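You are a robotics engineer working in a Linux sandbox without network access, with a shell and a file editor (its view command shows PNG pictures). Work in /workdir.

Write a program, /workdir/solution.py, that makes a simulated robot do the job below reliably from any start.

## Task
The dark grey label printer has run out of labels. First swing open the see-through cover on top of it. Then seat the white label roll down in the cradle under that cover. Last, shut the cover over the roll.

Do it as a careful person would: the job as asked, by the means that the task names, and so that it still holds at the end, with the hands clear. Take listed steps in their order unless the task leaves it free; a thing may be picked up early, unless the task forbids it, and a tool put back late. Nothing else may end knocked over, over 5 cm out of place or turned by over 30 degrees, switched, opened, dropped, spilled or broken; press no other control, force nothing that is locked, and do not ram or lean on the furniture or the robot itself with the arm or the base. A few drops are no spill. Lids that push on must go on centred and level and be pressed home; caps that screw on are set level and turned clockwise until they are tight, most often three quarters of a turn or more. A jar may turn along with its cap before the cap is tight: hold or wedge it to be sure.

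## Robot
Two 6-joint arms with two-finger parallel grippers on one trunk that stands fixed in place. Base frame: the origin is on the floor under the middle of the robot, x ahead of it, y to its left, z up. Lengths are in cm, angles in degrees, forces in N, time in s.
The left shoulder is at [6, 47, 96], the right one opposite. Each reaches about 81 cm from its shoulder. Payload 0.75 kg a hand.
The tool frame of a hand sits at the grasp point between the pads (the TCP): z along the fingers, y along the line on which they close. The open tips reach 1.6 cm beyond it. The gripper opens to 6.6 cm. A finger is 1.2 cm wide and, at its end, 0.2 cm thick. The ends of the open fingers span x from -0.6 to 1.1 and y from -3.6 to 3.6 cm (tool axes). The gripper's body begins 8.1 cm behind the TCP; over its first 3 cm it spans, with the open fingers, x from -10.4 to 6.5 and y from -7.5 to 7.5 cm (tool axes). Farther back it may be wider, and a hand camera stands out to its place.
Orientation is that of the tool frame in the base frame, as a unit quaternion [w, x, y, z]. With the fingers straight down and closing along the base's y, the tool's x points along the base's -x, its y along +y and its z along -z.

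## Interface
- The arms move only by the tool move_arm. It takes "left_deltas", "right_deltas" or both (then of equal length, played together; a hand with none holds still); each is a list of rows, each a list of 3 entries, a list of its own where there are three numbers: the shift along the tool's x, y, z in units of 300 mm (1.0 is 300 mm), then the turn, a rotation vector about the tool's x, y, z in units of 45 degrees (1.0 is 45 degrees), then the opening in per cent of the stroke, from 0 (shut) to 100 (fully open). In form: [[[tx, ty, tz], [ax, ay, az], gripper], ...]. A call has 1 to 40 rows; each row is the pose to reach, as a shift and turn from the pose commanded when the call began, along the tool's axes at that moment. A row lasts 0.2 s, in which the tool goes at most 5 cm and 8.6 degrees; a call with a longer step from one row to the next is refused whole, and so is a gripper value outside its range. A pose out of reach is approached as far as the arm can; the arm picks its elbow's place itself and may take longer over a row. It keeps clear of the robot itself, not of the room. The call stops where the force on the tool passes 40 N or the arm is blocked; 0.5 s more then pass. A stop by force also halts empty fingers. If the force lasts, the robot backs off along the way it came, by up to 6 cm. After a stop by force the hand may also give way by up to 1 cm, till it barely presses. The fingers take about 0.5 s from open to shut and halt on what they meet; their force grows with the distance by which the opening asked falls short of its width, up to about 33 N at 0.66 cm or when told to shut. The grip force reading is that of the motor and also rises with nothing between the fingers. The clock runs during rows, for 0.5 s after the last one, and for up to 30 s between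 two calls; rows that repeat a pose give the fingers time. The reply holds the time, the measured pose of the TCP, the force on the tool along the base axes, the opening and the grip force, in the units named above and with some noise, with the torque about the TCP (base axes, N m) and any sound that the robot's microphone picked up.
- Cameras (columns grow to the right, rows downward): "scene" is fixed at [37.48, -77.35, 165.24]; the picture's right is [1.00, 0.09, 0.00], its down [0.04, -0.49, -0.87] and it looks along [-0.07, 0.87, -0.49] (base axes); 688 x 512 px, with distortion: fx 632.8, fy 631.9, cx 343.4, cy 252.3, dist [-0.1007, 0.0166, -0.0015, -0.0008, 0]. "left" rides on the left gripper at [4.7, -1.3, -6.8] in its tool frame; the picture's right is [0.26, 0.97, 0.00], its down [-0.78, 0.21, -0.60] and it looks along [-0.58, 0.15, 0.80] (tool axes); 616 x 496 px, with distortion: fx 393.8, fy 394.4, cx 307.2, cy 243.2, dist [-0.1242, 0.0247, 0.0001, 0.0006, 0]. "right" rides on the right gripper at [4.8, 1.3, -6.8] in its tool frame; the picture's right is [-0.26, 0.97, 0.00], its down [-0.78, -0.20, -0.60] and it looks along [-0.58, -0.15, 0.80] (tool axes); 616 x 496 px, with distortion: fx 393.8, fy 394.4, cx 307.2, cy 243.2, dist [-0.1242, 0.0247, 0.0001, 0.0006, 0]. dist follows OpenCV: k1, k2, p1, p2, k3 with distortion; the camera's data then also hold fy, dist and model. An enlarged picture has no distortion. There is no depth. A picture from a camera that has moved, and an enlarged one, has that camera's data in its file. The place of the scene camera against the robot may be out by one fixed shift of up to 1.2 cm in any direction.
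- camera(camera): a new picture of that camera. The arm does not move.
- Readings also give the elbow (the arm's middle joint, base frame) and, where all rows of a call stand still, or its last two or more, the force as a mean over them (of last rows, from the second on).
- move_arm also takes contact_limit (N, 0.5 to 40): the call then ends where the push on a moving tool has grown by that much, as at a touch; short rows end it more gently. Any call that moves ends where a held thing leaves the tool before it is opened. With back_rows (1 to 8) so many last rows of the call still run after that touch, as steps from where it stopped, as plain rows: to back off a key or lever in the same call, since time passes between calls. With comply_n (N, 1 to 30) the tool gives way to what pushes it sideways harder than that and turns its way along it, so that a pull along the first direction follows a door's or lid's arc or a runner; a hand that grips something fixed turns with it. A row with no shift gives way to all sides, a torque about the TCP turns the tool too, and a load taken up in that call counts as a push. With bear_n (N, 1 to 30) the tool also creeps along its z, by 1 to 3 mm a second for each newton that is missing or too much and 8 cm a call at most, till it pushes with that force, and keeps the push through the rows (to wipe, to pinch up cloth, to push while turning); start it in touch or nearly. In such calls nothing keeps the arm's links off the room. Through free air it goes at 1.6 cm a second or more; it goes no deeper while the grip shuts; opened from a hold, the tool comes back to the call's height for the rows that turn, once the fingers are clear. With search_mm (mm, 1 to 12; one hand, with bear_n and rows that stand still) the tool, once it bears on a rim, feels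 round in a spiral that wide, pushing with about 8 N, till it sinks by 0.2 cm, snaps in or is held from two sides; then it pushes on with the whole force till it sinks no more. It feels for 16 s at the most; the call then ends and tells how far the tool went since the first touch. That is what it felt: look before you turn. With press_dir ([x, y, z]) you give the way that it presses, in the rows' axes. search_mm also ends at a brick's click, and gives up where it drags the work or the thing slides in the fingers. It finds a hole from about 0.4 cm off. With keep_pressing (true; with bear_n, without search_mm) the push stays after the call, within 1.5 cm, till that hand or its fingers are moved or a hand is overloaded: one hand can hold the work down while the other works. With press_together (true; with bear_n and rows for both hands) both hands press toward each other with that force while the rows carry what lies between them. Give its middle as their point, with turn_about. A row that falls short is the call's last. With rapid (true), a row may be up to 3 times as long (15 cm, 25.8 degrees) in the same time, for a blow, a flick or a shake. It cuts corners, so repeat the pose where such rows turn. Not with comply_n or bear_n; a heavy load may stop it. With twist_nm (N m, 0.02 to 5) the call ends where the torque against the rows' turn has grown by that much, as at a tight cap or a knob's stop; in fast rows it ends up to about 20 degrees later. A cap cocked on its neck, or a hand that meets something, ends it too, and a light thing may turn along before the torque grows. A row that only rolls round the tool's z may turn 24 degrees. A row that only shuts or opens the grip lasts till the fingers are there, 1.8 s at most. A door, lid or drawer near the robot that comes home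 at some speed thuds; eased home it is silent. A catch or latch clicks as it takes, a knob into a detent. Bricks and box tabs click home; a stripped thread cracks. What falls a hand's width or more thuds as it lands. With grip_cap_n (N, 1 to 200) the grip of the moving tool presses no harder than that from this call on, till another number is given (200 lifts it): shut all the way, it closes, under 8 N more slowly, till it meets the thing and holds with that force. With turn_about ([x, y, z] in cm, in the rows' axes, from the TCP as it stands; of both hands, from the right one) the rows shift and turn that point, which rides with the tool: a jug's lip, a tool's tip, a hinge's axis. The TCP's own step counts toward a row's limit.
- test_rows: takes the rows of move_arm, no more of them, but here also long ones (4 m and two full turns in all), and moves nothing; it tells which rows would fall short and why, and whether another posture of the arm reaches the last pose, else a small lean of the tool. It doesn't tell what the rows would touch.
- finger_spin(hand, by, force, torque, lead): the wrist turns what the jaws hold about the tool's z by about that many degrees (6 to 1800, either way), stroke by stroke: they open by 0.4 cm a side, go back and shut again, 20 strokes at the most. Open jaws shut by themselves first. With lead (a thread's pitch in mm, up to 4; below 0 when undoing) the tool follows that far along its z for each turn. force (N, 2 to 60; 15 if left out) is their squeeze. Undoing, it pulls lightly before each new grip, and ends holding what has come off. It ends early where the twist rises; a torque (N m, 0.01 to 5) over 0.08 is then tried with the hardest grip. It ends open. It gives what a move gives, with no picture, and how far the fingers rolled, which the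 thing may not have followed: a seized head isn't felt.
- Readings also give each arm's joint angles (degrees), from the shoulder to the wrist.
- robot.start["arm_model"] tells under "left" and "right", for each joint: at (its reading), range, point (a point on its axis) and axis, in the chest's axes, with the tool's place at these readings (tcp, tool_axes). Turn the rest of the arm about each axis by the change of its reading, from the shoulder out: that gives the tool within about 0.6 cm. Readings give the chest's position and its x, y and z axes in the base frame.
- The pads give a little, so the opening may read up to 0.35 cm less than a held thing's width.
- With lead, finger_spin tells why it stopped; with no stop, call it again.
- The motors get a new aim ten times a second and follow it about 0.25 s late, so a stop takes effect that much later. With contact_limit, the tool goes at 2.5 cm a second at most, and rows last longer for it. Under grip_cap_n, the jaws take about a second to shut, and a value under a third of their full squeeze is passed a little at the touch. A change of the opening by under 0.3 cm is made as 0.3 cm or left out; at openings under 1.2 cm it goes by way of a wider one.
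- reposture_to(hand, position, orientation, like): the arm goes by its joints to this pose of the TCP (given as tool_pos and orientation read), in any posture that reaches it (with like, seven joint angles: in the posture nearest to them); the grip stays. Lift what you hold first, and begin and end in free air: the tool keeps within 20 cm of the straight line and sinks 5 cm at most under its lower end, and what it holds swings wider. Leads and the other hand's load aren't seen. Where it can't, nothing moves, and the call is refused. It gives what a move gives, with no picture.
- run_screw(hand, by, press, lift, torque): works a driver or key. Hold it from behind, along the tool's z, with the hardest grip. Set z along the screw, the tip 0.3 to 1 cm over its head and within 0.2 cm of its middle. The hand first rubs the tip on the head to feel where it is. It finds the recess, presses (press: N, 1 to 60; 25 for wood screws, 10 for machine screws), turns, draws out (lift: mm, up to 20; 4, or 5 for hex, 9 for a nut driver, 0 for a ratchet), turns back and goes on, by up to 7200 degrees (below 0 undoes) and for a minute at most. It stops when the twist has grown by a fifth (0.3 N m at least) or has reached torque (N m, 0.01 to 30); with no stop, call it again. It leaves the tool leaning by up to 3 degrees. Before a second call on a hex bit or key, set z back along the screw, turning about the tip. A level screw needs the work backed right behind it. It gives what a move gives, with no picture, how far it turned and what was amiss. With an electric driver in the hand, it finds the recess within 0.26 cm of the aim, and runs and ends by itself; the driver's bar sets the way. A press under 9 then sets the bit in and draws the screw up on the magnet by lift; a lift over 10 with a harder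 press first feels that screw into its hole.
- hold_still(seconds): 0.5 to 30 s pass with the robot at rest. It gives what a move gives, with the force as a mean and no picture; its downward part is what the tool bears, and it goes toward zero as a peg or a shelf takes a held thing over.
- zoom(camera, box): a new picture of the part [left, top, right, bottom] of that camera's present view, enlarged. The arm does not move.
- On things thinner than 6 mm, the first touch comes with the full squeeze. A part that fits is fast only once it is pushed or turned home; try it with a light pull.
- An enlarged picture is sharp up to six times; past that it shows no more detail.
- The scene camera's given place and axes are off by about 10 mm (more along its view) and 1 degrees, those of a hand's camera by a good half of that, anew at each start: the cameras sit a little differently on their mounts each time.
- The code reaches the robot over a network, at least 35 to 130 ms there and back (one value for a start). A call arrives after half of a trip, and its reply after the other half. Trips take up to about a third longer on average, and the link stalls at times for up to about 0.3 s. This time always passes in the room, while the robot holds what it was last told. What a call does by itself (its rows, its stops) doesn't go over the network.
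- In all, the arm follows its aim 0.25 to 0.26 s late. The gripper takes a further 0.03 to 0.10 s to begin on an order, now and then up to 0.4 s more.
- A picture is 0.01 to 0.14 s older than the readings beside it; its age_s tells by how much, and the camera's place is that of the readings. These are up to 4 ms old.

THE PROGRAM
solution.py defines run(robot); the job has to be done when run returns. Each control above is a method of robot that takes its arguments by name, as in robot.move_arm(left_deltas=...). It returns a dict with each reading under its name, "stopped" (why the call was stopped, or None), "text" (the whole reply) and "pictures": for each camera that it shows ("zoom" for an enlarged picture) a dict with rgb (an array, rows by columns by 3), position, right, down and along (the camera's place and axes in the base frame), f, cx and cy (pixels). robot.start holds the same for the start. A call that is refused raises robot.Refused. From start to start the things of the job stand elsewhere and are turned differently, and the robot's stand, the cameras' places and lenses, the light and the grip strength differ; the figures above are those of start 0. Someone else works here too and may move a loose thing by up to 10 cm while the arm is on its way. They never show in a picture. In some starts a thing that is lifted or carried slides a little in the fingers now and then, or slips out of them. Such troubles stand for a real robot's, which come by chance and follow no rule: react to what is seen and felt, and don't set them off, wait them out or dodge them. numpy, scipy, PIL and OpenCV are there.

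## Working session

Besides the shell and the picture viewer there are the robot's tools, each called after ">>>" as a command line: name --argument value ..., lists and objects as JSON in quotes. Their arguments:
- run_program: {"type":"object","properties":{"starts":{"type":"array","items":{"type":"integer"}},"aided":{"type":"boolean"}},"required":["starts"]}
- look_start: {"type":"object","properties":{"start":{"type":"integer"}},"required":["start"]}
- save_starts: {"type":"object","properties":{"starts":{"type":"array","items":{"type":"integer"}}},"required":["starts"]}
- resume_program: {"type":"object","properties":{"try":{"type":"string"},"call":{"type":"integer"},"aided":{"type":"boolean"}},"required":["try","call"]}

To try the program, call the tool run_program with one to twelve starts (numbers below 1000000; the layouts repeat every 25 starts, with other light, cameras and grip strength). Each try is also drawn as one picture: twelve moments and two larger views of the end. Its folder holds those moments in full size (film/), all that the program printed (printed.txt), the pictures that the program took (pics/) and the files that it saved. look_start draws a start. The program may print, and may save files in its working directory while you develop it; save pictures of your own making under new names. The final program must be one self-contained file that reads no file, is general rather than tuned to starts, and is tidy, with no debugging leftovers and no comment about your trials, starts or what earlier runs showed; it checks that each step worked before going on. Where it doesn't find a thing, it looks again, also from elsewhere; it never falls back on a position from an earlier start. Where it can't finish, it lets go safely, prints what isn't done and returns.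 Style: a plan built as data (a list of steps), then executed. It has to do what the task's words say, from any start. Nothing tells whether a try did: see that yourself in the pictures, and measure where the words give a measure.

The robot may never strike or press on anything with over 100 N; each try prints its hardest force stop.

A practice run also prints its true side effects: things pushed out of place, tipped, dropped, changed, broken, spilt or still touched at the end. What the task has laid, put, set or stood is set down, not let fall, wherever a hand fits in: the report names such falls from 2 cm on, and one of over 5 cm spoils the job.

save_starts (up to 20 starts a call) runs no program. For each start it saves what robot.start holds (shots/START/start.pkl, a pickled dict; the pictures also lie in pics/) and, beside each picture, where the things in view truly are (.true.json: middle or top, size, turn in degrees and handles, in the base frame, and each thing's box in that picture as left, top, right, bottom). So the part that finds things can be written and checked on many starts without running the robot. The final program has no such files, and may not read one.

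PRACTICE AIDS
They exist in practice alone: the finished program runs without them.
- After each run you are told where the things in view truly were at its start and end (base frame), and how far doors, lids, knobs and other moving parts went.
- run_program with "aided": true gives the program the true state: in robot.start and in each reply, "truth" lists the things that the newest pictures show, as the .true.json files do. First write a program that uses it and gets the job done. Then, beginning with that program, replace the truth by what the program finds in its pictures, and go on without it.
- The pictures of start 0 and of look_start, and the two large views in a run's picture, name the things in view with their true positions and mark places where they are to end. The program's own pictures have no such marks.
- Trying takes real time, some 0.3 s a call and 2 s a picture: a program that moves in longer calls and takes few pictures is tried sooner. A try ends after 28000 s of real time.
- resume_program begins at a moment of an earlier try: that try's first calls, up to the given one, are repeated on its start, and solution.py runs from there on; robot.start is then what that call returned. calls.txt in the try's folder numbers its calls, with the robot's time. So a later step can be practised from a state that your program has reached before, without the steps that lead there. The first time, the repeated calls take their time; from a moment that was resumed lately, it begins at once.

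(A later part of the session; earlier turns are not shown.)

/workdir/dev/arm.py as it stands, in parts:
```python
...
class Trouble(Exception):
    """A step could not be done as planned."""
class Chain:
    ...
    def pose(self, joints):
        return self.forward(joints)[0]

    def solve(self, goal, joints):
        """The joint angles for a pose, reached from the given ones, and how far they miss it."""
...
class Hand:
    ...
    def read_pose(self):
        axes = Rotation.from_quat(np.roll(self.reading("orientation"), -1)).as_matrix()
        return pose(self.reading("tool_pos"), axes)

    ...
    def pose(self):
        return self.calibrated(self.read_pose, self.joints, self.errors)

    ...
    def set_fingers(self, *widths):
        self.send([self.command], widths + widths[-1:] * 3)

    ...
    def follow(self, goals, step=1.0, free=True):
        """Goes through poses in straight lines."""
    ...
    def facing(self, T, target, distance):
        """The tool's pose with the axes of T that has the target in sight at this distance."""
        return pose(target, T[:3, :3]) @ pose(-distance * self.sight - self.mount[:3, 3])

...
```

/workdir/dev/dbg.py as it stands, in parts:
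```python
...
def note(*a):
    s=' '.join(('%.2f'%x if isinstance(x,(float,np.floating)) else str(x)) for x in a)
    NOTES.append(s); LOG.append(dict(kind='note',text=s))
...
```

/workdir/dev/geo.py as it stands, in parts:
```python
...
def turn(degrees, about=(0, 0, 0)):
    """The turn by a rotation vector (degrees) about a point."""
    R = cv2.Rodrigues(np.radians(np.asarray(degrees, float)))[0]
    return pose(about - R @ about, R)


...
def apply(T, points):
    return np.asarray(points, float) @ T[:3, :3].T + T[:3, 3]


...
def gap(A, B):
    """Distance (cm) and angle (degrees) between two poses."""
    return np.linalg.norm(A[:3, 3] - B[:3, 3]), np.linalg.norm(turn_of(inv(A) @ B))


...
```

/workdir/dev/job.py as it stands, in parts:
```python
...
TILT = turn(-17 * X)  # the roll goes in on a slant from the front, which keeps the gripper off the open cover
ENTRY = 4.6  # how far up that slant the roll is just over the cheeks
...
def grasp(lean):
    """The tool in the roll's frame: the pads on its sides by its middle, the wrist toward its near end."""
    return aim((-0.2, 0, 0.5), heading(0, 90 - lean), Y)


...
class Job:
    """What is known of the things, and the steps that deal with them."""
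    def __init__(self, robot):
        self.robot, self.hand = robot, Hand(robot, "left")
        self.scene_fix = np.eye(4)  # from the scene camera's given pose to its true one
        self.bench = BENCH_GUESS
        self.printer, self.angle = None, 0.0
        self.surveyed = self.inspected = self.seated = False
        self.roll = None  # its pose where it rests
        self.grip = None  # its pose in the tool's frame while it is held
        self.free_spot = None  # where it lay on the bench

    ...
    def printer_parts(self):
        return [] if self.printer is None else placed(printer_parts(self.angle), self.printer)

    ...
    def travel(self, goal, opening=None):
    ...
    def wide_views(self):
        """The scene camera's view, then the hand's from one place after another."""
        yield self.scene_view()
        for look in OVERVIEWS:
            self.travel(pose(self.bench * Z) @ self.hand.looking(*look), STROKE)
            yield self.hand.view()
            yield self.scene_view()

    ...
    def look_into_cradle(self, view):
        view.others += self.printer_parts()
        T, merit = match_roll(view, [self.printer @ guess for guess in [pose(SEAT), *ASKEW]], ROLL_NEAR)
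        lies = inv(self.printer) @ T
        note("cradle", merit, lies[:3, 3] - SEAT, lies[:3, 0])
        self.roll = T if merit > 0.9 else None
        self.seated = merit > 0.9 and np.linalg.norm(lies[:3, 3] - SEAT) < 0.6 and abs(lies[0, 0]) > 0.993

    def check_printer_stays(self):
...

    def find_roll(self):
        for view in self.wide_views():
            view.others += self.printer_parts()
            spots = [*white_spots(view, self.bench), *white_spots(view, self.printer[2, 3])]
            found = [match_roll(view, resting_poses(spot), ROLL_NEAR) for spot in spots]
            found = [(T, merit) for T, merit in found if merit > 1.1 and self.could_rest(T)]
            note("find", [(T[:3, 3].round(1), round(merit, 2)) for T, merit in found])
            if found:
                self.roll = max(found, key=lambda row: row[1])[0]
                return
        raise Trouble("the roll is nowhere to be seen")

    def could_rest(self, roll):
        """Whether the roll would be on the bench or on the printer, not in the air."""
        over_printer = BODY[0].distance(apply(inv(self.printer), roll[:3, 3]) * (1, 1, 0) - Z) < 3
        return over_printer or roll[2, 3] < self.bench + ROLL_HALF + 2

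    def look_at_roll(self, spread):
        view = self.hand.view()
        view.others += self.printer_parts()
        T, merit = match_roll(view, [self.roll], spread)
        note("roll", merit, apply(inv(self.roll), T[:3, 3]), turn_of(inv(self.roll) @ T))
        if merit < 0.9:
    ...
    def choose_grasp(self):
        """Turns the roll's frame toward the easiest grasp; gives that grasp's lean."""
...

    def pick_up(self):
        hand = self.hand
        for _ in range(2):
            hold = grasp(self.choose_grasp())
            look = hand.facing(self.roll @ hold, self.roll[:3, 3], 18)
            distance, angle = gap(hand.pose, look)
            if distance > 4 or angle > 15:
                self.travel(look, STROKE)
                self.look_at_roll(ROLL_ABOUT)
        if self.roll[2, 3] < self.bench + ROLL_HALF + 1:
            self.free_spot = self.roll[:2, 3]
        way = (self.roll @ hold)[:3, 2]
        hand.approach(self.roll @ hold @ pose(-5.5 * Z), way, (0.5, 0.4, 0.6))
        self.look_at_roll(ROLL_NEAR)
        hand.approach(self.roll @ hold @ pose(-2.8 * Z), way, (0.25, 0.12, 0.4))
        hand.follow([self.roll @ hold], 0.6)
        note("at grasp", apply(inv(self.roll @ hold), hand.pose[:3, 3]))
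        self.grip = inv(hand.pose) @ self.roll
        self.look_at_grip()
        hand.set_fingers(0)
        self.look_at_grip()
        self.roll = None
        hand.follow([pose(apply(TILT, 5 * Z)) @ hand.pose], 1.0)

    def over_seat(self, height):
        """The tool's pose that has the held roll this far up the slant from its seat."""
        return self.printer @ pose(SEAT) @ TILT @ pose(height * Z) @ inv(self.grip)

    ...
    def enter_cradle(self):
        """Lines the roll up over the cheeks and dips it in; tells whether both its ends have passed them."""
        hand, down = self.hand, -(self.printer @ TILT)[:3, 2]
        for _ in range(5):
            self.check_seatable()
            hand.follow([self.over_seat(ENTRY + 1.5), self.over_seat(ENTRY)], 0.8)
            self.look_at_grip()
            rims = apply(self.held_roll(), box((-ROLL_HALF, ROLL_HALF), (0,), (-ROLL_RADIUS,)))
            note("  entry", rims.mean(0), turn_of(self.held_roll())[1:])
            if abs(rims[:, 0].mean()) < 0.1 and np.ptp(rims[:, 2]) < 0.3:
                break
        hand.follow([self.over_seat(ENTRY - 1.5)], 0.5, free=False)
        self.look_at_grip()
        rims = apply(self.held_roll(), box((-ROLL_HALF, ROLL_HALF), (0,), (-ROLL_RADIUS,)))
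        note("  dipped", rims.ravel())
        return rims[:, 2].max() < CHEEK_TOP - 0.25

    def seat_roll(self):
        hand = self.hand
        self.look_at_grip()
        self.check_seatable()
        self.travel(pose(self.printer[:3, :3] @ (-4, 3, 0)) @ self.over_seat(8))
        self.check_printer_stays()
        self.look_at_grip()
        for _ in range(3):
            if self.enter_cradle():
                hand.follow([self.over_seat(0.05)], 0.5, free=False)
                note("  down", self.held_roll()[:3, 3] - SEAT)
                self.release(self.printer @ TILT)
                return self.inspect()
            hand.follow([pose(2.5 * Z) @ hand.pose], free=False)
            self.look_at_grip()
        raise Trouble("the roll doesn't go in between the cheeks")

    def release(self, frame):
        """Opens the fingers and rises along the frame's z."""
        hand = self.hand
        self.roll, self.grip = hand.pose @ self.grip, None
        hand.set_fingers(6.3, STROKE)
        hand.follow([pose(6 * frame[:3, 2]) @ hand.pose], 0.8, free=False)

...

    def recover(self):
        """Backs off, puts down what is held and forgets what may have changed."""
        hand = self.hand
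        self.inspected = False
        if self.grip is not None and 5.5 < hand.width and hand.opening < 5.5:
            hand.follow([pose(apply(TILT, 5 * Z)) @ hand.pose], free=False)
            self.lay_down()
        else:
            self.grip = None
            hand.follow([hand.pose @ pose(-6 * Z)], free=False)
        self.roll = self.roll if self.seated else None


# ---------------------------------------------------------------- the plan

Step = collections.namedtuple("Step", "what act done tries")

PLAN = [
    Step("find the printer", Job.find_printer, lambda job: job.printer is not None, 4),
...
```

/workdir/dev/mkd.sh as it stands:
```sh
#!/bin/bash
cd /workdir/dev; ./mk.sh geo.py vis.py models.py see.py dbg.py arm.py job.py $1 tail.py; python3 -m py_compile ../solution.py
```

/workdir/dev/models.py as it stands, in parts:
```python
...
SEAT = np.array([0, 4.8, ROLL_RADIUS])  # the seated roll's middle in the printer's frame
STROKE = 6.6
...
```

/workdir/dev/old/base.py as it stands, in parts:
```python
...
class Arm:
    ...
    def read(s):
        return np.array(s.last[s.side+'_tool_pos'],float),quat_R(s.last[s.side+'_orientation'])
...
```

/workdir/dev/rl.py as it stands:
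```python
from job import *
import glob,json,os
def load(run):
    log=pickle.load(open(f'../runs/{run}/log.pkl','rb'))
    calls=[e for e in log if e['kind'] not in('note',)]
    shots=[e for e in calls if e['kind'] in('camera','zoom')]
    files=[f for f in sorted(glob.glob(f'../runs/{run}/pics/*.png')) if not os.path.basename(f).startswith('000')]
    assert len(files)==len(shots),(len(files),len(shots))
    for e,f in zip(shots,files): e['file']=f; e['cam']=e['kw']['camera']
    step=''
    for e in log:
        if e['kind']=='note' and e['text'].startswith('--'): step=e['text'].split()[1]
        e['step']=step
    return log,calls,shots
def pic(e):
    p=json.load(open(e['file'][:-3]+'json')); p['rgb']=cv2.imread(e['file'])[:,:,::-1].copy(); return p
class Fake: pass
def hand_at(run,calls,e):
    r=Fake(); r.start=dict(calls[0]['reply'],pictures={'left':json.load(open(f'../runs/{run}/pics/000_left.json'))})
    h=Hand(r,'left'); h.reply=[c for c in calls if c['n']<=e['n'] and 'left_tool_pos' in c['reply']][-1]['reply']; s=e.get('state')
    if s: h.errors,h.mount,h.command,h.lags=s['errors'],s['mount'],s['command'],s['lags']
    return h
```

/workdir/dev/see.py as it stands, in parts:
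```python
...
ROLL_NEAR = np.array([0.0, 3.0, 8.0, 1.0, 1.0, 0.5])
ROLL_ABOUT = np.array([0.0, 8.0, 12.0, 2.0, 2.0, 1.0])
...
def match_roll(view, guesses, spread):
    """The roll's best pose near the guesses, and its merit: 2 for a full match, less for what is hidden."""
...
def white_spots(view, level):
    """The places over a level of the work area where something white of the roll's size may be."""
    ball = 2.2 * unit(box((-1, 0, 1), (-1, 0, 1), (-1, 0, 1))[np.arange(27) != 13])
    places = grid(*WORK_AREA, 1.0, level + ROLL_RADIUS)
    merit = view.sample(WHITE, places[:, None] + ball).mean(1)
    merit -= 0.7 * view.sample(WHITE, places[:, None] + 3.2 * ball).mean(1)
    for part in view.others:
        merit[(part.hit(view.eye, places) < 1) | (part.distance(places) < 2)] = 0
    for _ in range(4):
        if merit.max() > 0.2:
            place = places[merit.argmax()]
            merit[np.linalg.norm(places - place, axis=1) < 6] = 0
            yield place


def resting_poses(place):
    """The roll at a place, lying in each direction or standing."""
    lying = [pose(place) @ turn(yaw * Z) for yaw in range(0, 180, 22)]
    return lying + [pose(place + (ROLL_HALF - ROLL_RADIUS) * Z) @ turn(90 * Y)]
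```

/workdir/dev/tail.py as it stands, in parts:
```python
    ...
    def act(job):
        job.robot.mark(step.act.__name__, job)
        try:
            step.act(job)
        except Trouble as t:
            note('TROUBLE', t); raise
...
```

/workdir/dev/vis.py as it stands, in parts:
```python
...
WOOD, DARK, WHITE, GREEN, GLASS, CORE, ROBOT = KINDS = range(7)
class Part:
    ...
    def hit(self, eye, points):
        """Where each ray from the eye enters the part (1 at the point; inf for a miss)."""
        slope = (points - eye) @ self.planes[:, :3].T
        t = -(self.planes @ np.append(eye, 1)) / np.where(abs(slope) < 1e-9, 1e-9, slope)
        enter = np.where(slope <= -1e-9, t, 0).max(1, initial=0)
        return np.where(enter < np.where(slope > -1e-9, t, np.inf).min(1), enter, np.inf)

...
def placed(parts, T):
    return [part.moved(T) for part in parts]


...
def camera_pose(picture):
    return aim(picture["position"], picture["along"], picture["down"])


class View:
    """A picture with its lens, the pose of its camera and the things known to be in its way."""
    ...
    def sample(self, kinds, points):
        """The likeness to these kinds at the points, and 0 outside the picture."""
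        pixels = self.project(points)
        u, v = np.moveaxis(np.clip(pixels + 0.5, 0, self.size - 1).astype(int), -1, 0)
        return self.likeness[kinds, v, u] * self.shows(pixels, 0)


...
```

View /workdir/v/a.png

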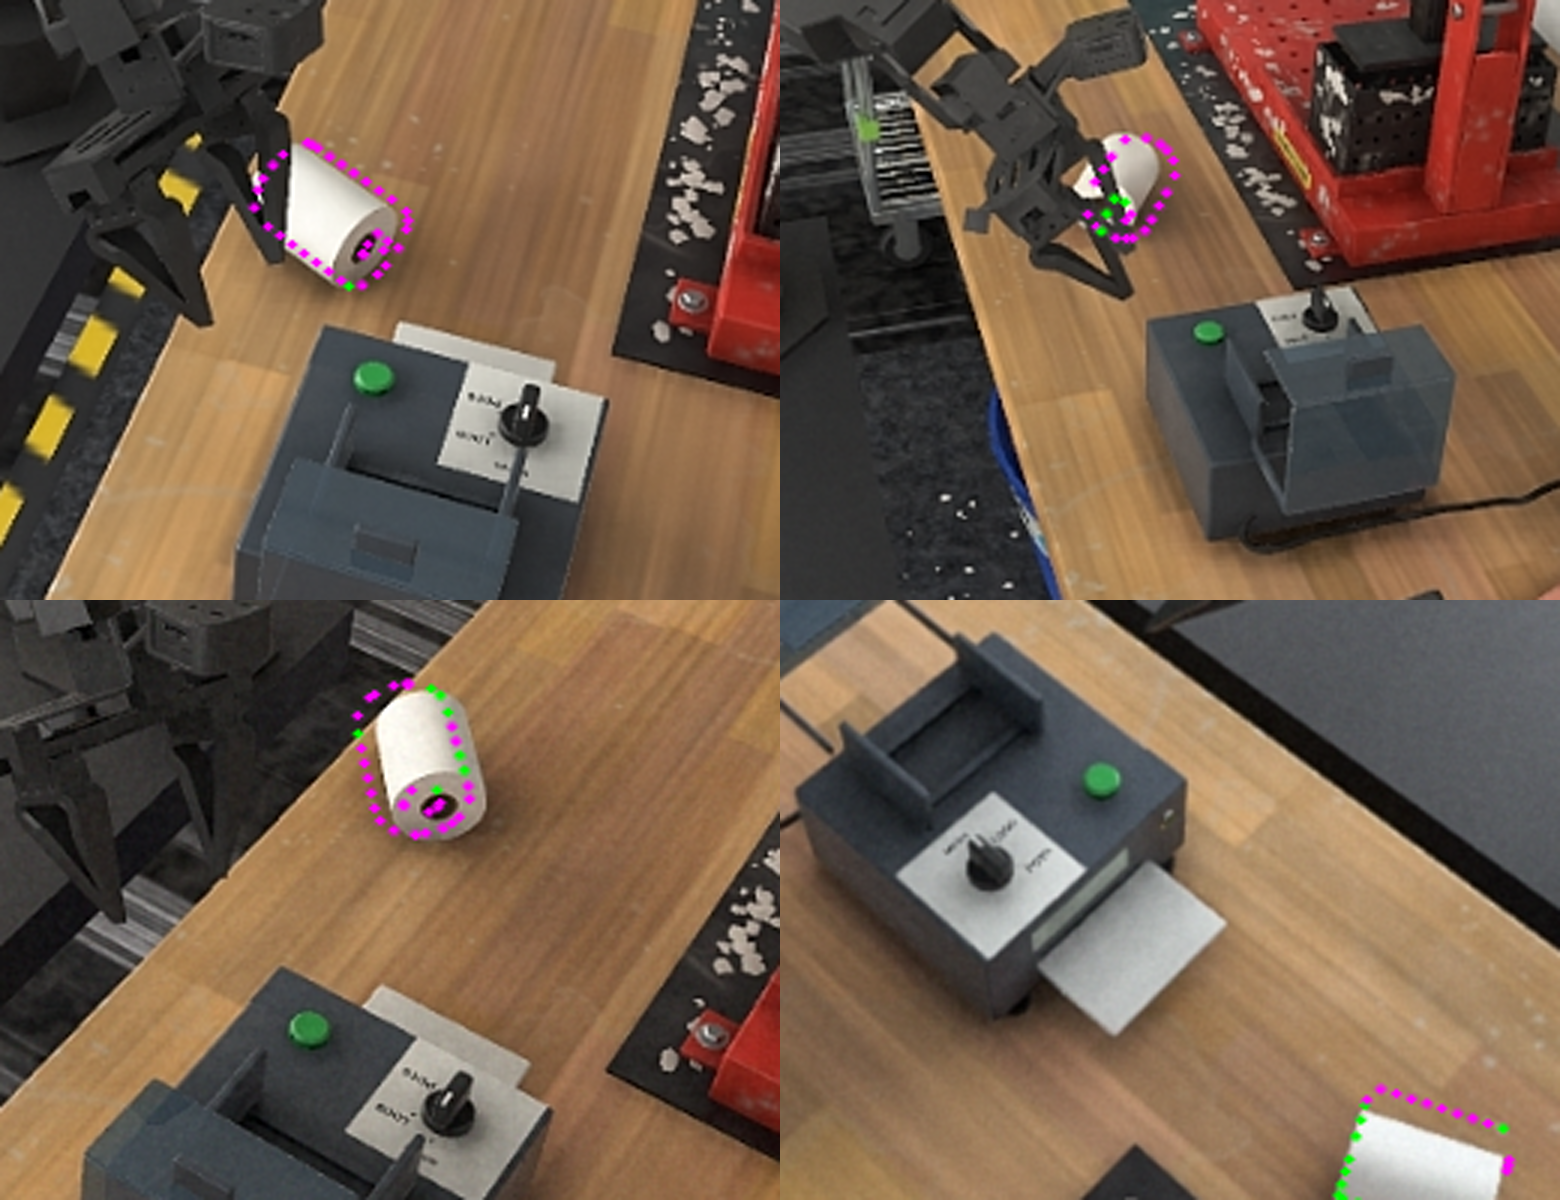

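```bash
cd /workdir/dev && export OMP_NUM_THREADS=1 && cat > b2.py <<'E'
from rl import *
import sys
run=sys.argv[1]; steps=sys.argv[2].split(',')
log,calls,shots=load(run)
moves=[c for c in calls if c['kind']=='move_arm']
last=None
for i,c in enumerate(moves):
    h=hand_at(run,calls,c)
    # command at the end of this call
    D=c['kw']['left_deltas']; cmds=[c['state']['command']@pose(np.array(d[0])*30)@turn(np.array(d[1])*45) for d in D]
    q=h.joints; qc=h.chain.solve(cmds[-1],q)[0]
    k=max(0,len(cmds)-4); qp=h.chain.solve(cmds[k],q)[0]
    if c['step'] in steps:
        print(c['n'],c['step'][:6],len(D),'lag',qc-q,'lastcmd',qc-qp,'net',None if last is None else q-last,'cart',cmds[-1][:3,3]-h.read_pose[:3,3])
    last=q
E
python3 b2.py 015_start3 pick_up,seat_roll; python3 b2.py 015_start2 seat_roll; grep -A22 seat_roll ../runs/015_start2/notes.txt | cut -c1-150 | grep -v grip;  grep -A22 seat_roll ../runs/015_start10/notes.txt | cut -c1-150| grep -v grip
```

```text
35 pick_u 17 lag [-0.22  0.55  0.   -0.45  0.5   0.1 ] lastcmd [-3.23  0.11  1.74 -1.15  2.92  5.76] net [-25.86   0.88  14.42  -9.14  22.94  45.99] cart [ 0.04  0.31 -0.23]
37 pick_u 9 lag [ 0.01  0.51  0.28 -0.72 -0.01  0.06] lastcmd [-1.44  2.38  1.37 -0.64 -2.65  0.14] net [ -7.79  -1.16   7.51  -2.19 -10.29  -2.24] cart [ 0.03  0.18 -0.32]
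39 pick_u 5 lag [ 0.06  0.53  0.19 -0.75  0.09  0.16] lastcmd [-1.43  1.16  1.13 -0.8  -2.6   0.45] net [-2.41  1.95  2.48 -1.59 -4.52  0.68] cart [ 0.02  0.17 -0.28]
40 pick_u 6 lag [-0.12  0.5   0.35 -0.9  -0.09  0.27] lastcmd [-1.04  1.05  0.6  -0.75 -1.83  0.49] net [-2.42  2.53  1.49 -1.63 -4.46  1.03] cart [-0.01  0.3  -0.33]
42 pick_u 6 lag [-0.11  0.54  0.16 -0.58  0.12  0.1 ] lastcmd [0. 0. 0. 0. 0. 0.] net [-0.02 -0.04  0.19 -0.32 -0.21  0.17] cart [-0.03  0.24 -0.31]
44 pick_u 6 lag [-0.17 -1.31 -0.84 -0.49  0.51  0.01] lastcmd [-0.92 -1.8  -1.75  1.    2.25 -3.19] net [-2.24 -4.52 -3.58  3.12  5.59 -7.7 ] cart [0.25 0.2  1.36]
47 seat_r 14 lag [ 0.01  0.19 -0.15 -0.   -0.86 -0.11] lastcmd [ 4.68  5.24 -5.31  2.78 -1.1  -5.14] net [ 30.54  10.02 -35.18  17.57  -6.39 -33.27] cart [ 0.17 -0.3   0.09]
50 seat_r 10 lag [ 0.21  0.02  0.65 -0.47 -0.71  0.29] lastcmd [ 0.59  0.57  2.52 -1.53 -3.19  1.38] net [ -1.25  12.01 -11.71   1.24  -0.68  -1.89] cart [-0.05 -0.12 -0.31]
52 seat_r 5 lag [-0.   -0.2   0.65 -0.37 -0.97 -0.04] lastcmd [ 0.68  2.05  2.58 -1.32 -3.11  1.52] net [0.41 0.04 0.14 0.28 0.4  0.65] cart [ 0.09 -0.03 -0.04]
54 seat_r 6 lag [ 0.18 -0.24  0.24 -0.7  -0.7   0.6 ] lastcmd [ 0.58  1.94  2.58 -1.27 -3.24  1.35] net [-0.39 -0.18  0.41  0.43 -0.53 -0.98] cart [ 0.06 -0.1   0.27]
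56 seat_r 4 lag [ 0.23  0.33  0.09 -0.51 -0.42  0.61] lastcmd [ 0.35  0.45  0.8  -0.69 -1.21  1.29] net [ 0.46  0.1   1.37 -1.22 -2.11  1.92] cart [ 0.02 -0.21 -0.27]
58 seat_r 4 lag [ 0.02  0.13 -0.28  0.19 -0.44 -0.14] lastcmd [ 0.   -0.32 -3.59  0.63  3.16 -1.24] net [ 0.22 -0.08 -5.26  0.87  5.34 -1.55] cart [ 0.07 -0.23  0.13]
60 seat_r 5 lag [ 0.21 -0.32  0.   -0.16 -0.15 -0.02] lastcmd [ 0.67  1.92  1.85 -1.44 -2.19  1.68] net [-0.55  0.02  3.7  -0.51 -3.49  0.89] cart [-0.13 -0.12  0.36]
62 seat_r 5 lag [ 0.16 -0.33  0.49 -0.16 -0.57  0.31] lastcmd [ 0.69  1.89  2.25 -1.16 -2.83  1.36] net [ 0.09 -0.06 -0.72  0.55  0.96 -0.96] cart [-0.11 -0.09  0.1 ]
64 seat_r 5 lag [ 0.09  0.09  0.63 -0.16 -0.77  0.23] lastcmd [ 0.14  0.37  1.03 -0.35 -1.25  0.8 ] net [ 0.36  0.28  1.99 -0.7  -2.33  1.68] cart [-0.03 -0.12 -0.38]
66 seat_r 9 lag [ 0.16  0.39  0.   -0.46 -0.27  0.41] lastcmd [ 0.15  0.6   0.63 -0.39 -1.02  0.66] net [ 0.61  1.49  3.35 -1.23 -4.52  2.5 ] cart [ 0.04 -0.15 -0.31]
67 seat_r 7 lag [ 0.1   0.35 -0.1  -0.11 -0.09  0.04] lastcmd [0. 0. 0. 0. 0. 0.] net [ 0.07  0.03  0.1  -0.35 -0.18  0.38] cart [ 0.01 -0.13 -0.27]
68 seat_r 9 lag [ 0.04 -1.63 -0.62 -0.04  0.23  0.24] lastcmd [-0.35 -0.57 -1.86  0.67  2.2  -1.27] net [-1.56 -3.01 -5.78  3.31  8.33 -5.43] cart [-0.21  0.21  2.04]
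69 seat_r 12 lag [-0.02 -1.22  0.08  0.16 -0.11 -0.23] lastcmd [ 2.11 -3.68  4.56 -1.53 -0.69 -0.38] net [ 11.81 -20.67  25.48  -8.74  -4.26  -1.85] cart [-0.18  0.26  0.94]
47 seat_r 40 lag [ 0.1   0.14 -0.49 -0.05 -0.25  0.17] lastcmd [ 2.88  3.33 -3.55 -2.96  0.64  7.09] net [ 55.97  40.18 -69.52 -58.48  12.8  138.82] cart [ 0.05 -0.24  0.25]
50 seat_r 10 lag [ 0.04 -0.06  0.74 -0.16 -0.59  0.33] lastcmd [ 0.14  0.24  3.13 -0.48 -2.32  1.03] net [ -1.28  14.02 -17.81   3.29   3.48  -4.08] cart [ 0.   -0.03 -0.34]
52 seat_r 5 lag [ 0.15 -0.27  1.1  -0.27 -0.94  0.51] lastcmd [ 0.12  0.14  1.22 -0.32 -1.31  0.67] net [ 0.13  0.43  2.17 -0.53 -2.31  1.17] cart [-0.09 -0.09 -0.29]
54 seat_r 8 lag [ 0.17  0.09  0.49 -0.24 -0.59  0.38] lastcmd [ 0.2   0.41  0.88 -0.33 -1.2   0.7 ] net [ 0.56  1.06  3.72 -1.05 -4.4   2.4 ] cart [-0.07 -0.15 -0.31]
55 seat_r 7 lag [ 0.1   0.02  0.47  0.   -0.54  0.24] lastcmd [0. 0. 0. 0. 0. 0.] net [ 0.07  0.07  0.02 -0.25 -0.04  0.15] cart [-0.08 -0.13 -0.26]
56 seat_r 9 lag [-0.07 -2.6   0.45 -0.11 -0.57  0.13] lastcmd [-0.3  -0.26 -2.34  0.49  2.37 -1.18] net [-0.88 -1.02 -8.11  2.09  8.73 -4.37] cart [-0.22  0.45  2.58]
57 seat_r 15 lag [ 0.01 -1.84  0.44  0.08 -0.45 -0.1 ] lastcmd [ 1.46 -3.58  5.16 -1.16 -1.41 -0.18] net [ 10.28 -24.75  36.45  -8.37 -10.03  -0.74] cart [-0.25  0.35  1.39]
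-- seat_roll call 45 T: cover 87.1 printer ([48.0, 6.7], -180.0) roll ([35.8, 38.4, 97.7], 127.0, 0)
stays 0.74 0.75 0.17
  entry [-0.07  5.18  4.57] [ 0.16 -0.07]
  dipped [-3.92  4.87  3.05  4.08  4.89  3.04]
  down [0.04 0.16 0.02]
inspect 0.83 [ 0.03  0.01 -0.  ] [-0.07  0.01 -0.06] cover 86.74 0.79
cradle 1.57 [-0.05  0.15  0.01] [ 1. -0. -0.]
-- swing_down call 59 T: cover 87.1 printer ([48.0, 6.7], -180.0) roll ([48.1, -0.1, 101.6], -180.0, 19)
stays 0.79 0.80 0.07
  approach [-0.46  0.05 -0.31] [-0.34 -0.51  0.43]
inspect 0.88 [-0.    0.01 -0.01] [-0.08 -0.06  0.12] cover 2.66 0.71
-- press_home call 67 T: cover 2.6 printer ([48.0, 6.7], -180.0) roll ([48.1, -0.1, 101.6], -180.0, 19)
stays 0.78 0.78 0.04
  approach [ 0.08 -0.41  0.43] [ 1.02 -0.28 -0.25]
  approach [-0.04 -0.01 -0.05] [-0.09  0.2   0.33]
press [ 0.18 -0.25  0.41] [  9.7 -11.2  17.4]
press [ 0.18 -0.23  0.37] [ 7.3 -9.7 20.4]
press [ 0.14 -0.21  0.33] [ 5.7 -9.5 23.6]
press [ 0.14 -0.21  0.3 ] [ 5.6 -7.6 27.6]
-- seat_roll call 46 T: cover 88.4 printer ([43.0, 11.7], -180.0) roll ([43.1, 43.2, 96.8], 112.0, 2)
stays 0.68 0.68 0.16
  entry [0.07 5.17 4.51] [ 0.03 -0.15]
  dipped [-3.88  4.86  3.1   4.12  4.88  3.12]
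  down [0.   0.08 0.09]
inspect 0.85 [-0.02 -0.01 -0.02] [-0.02  0.13 -0.07] cover 87.95 0.83
cradle 1.70 [-0.12  0.07  0.04] [ 1. -0.  0.]
-- swing_down call 61 T: cover 88.4 printer ([43.0, 11.7], -180.0) roll ([43.0, 4.8, 101.6], -180.0, 19)
stays 0.63 0.64 0.06
  approach [-0.48  0.04 -0.18] [ 0.03 -0.76  0.19]
inspect 0.88 [ 0.06  0.01 -0.03] [-0.19  0.11  0.15] cover 5.77 0.72
-- press_home call 69 T: cover 5.6 printer ([43.0, 11.7], -180.0) roll ([43.0, 4.8, 101.6], -180.0, 19)
stays 0.77 0.78 0.08
  approach [ 0.13 -0.01  0.02] [-0.03  0.14  0.2 ]
press [ 0.13 -0.41  0.43] [ 6.4 -6.6 15.9]
!! 76 None click
press [ 0.16 -0.3   0.18] [ 4.3 -3.1 17.2]
inspect 0.90 [-0.01  0.05 -0.02] [-0.14  0.14  0.08] cover 0.13 0.80
-- end call 81 T: cover -0.0 printer ([43.0, 11.7], -180.0) roll ([43.0, 4.8, 101.6], -180.0, 19)
```

```bash
cd /workdir/dev && export OMP_NUM_THREADS=1 && cp job.py old/job_v2.py && python3 - <<'E'
import re
s=open('see.py').read()
s=s.replace('''    merit = view.sample(WHITE, places[:, None] + ball).mean(1)
    merit -= 0.7''','''    inside = (places[:, None] + ball).reshape(-1, 3)
    known = np.any([part.hit(view.eye, inside) < np.inf for part in view.others if part.kind == WHITE], axis=0)
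    merit = (view.sample(WHITE, inside) * ~known).reshape(len(places), -1).mean(1)
    merit -= 0.7''')
s=s.replace("where something white of the roll's size may be.","where something new and white of the roll's size may be.")
open('see.py','w').write(s)

s=open('job.py').read()
s=s.replace('''        self.surveyed = self.inspected = self.seated = False
''','''        self.clear = True  # of whatever the hand met when a step failed
        self.surveyed = self.inspected = self.set_down = self.seated = False
''')
s=s.replace('''        self.seated = merit > 0.9 and np.linalg.norm(lies[:3, 3] - SEAT) < 0.6 and abs(lies[0, 0]) > 0.993
''','''        square = np.linalg.norm(lies[:3, 3] - SEAT) < 0.6 and abs(lies[0, 0]) > 0.993
        self.seated = self.set_down and self.roll is not None and square
''')
a=s.index('    def find_roll(self):'); b=s.index('    def could_rest')
s=s[:a]+'''    def find_roll(self):
        """Takes a close look at whatever seems to be the roll from afar."""
        for view in self.wide_views():
            view.others += self.printer_parts()
            spots = [*white_spots(view, self.bench), *white_spots(view, self.printer[2, 3])]
            found = [match_roll(view, resting_poses(spot), ROLL_NEAR) for spot in spots]
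            note("find", [(*T[:3, 3].round(1).tolist(), round(float(merit), 2)) for T, merit in found])
            for T, merit in sorted(found, key=lambda row: -row[1]):
                if merit > 1.1 and self.could_rest(T) and self.confirm_roll(T):
                    return
        raise Trouble("the roll is nowhere to be seen within reach")

    def confirm_roll(self, guess):
        self.roll = guess
        try:
            self.face_roll()
        except Trouble as trouble:
            note("  rejected", trouble)
            self.roll = None
        return self.roll is not None

'''+s[b:]
a=s.index('    def pick_up(self):'); b=s.index('        way = (self.roll @ hold)')
s=s[:a]+'''    def face_roll(self):
        """Looks at the roll from the side that it is best grasped from; gives that grasp."""
        hold = grasp(self.choose_grasp())
        look = self.hand.facing(self.roll @ hold, self.roll[:3, 3], 18)
        distance, angle = gap(self.hand.pose, look)
        if distance > 4 or angle > 15:
            self.travel(look, STROKE)
            self.look_at_roll(ROLL_ABOUT)
        return hold

    def pick_up(self):
        hand, hold = self.hand, self.face_roll()
        self.set_down = False
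        if self.free_spot is None:
            self.free_spot = self.roll[:2, 3]
'''+s[b:]
s=s.replace("self.over_seat(ENTRY - 1.5)","self.over_seat(ENTRY - 2)")
s=s.replace('''                hand.follow([self.over_seat(0.05)], 0.5, free=False)
''','''                hand.follow([self.over_seat(-0.15)], 0.5, free=False)
''')
s=s.replace('''                self.release(self.printer @ TILT)
''','''                self.set_down = True
                self.release(self.printer @ TILT)
''')
a=s.index('    def recover(self):'); b=s.index('# ---------------------------------------------------------------- the plan')
s=s[:a]+'''    def back_off(self):
        """Gets out of touch with things, keeping hold of the roll only if it is in the air."""
        hand, self.clear = self.hand, True
        if self.grip is not None and self.roll is None and hand.width > 2:
            return hand.follow([pose(apply(TILT, 5 * Z)) @ hand.pose], free=False)
        at_cover = self.grip is None and hand.opening < 3
        self.grip = None
        self.roll = self.roll if self.seated else None
        hand.set_fingers(0 if at_cover else STROKE)
        hand.follow([hand.pose @ pose(-6 * Z)], free=False)


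'''+s[b:]
a=s.index('PLAN = [')
s=s[:a]+'''LET_GO = [
    Step("back off", Job.back_off, lambda job: job.clear, 60),
    Step("lay the roll down", Job.lay_down, lambda job: job.grip is None or job.inspected, 8),
]
PLAN = LET_GO + [
    Step("find the printer", Job.find_printer, lambda job: job.printer is not None, 4),
    Step("calibrate the arm on the printer", Job.survey, lambda job: job.surveyed, 3),
    Step("look at the cover and the cradle", Job.inspect, lambda job: job.inspected, 20),
    Step("free the cover from its catch", Job.unlatch, lambda job: job.angle > 4 or job.seated, 4),
    Step("swing the cover open", Job.swing_open, lambda job: job.angle > 85 or job.seated, 4),
    Step("find the roll", Job.find_roll, lambda job: job.roll is not None or job.grip is not None, 8),
    Step("pick up the roll", Job.pick_up, lambda job: job.grip is not None or job.seated, 8),
    Step("seat the roll in the cradle", Job.seat_roll, lambda job: job.seated, 6),
    Step("swing the cover down", Job.swing_down, lambda job: job.angle < 12, 4),
    Step("press the cover shut", Job.press_home, lambda job: job.angle < 0.8, 4),
]


def execute(plan, job):
    """Always does the first step whose result is not seen yet; gives the steps left when one has no more tries."""
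    tried = collections.Counter()
    while (left := [step for step in plan if not step.done(job)]) and tried[left[0]] < left[0].tries:
        tried[left[0]] += 1
        try:
            left[0].act(job)
        except (Trouble, job.robot.Refused) as trouble:
            print(f"Could not {left[0].what}: {trouble}")
            job.clear = job.inspected = False
    return left


def run(robot):
    job = Job(robot)
    left = execute(PLAN, job)
    if left:
        job.inspected = False
        execute(LET_GO, job)
        print("Not done: " + "; ".join(step.what for step in left) + ".")
    else:
        print("The roll is seated and the cover is shut over it.")
'''
open('job.py','w').write(s)
E
./mkd.sh; cat > b3.py <<'E'
from rl import *
import sys,time
for run in sys.argv[1:]:
    log,calls,shots=load(run)
    for e in [s for s in shots if s['step']=='find_roll' and s['cam']=='scene'][1:4]:
        p=pic(e); s=e['state']; t=time.time()
        v=View(p,s['scene_fix']@camera_pose(p),placed(printer_parts(s['angle']),s['printer']))
        spots=[*white_spots(v,90),*white_spots(v,98.5)]
        found=[match_roll(v,resting_poses(sp),ROLL_NEAR) for sp in spots]
        print(run,[(*T[:3, 3].round(1).tolist(), round(float(merit), 2)) for T, merit in found],round(time.time()-t,1))
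E
python3 b3.py 015_start1 015_start2 015_start3 015_start10
```

```text
015_start1 [(35.0, 30.4, 93.0, 1.43), (58.8, 43.0, 93.9, 0.56), (59.6, 52.2, 92.3, 0.65), (33.3, 32.4, 91.7, 0.79), (36.3, 21.8, 101.6, 1.04), (56.2, 43.5, 101.7, 0.65), (57.8, 32.6, 102.4, 0.5)] 3.6
015_start1 [(35.0, 30.3, 93.1, 1.38), (60.5, 41.9, 92.9, 0.62), (57.1, 51.1, 93.1, 0.62), (33.7, 31.9, 92.0, 0.86), (36.4, 21.8, 101.7, 1.06), (56.2, 43.5, 101.7, 0.66), (56.4, 30.7, 101.5, 0.53)] 3.6
015_start1 [(35.0, 30.4, 93.1, 1.43), (60.5, 41.8, 93.0, 0.69), (57.1, 51.1, 93.1, 0.62), (33.8, 31.7, 92.2, 0.81), (36.3, 21.9, 101.6, 1.03), (56.2, 43.5, 101.7, 0.63), (57.8, 32.4, 102.6, 0.52)] 3.5
015_start2 [(37.1, 37.4, 93.0, 1.85), (34.5, 41.6, 92.1, 0.76), (59.8, 44.4, 94.0, 0.61), (37.5, 36.3, 94.0, 1.73), (40.4, 28.8, 100.9, 1.08), (60.4, 34.6, 101.5, 0.67), (64.0, 27.5, 102.2, 0.65), (40.4, 31.7, 100.7, 0.76)] 3.9
015_start3 [(43.4, 48.4, 93.0, 0.85), (42.0, 42.9, 94.4, 1.19), (22.7, 65.5, 93.1, 0.74), (43.8, 50.2, 91.7, 0.99), (40.0, 33.3, 100.7, 0.98), (63.4, -27.1, 101.3, 0.81), (39.2, 29.6, 102.8, 1.1), (22.1, 51.1, 101.2, 0.75)] 3.5
015_start10 [(44.5, 42.2, 92.5, 1.91), (59.0, -27.4, 92.7, 0.78), (57.7, 42.9, 93.1, 0.27), (63.7, -25.2, 93.1, 0.67), (47.5, 42.6, 101.3, 1.12), (61.4, -18.6, 101.9, 0.8), (29.4, 65.9, 101.6, 0.59), (58.6, 42.6, 101.6, 0.27)] 3.5
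```

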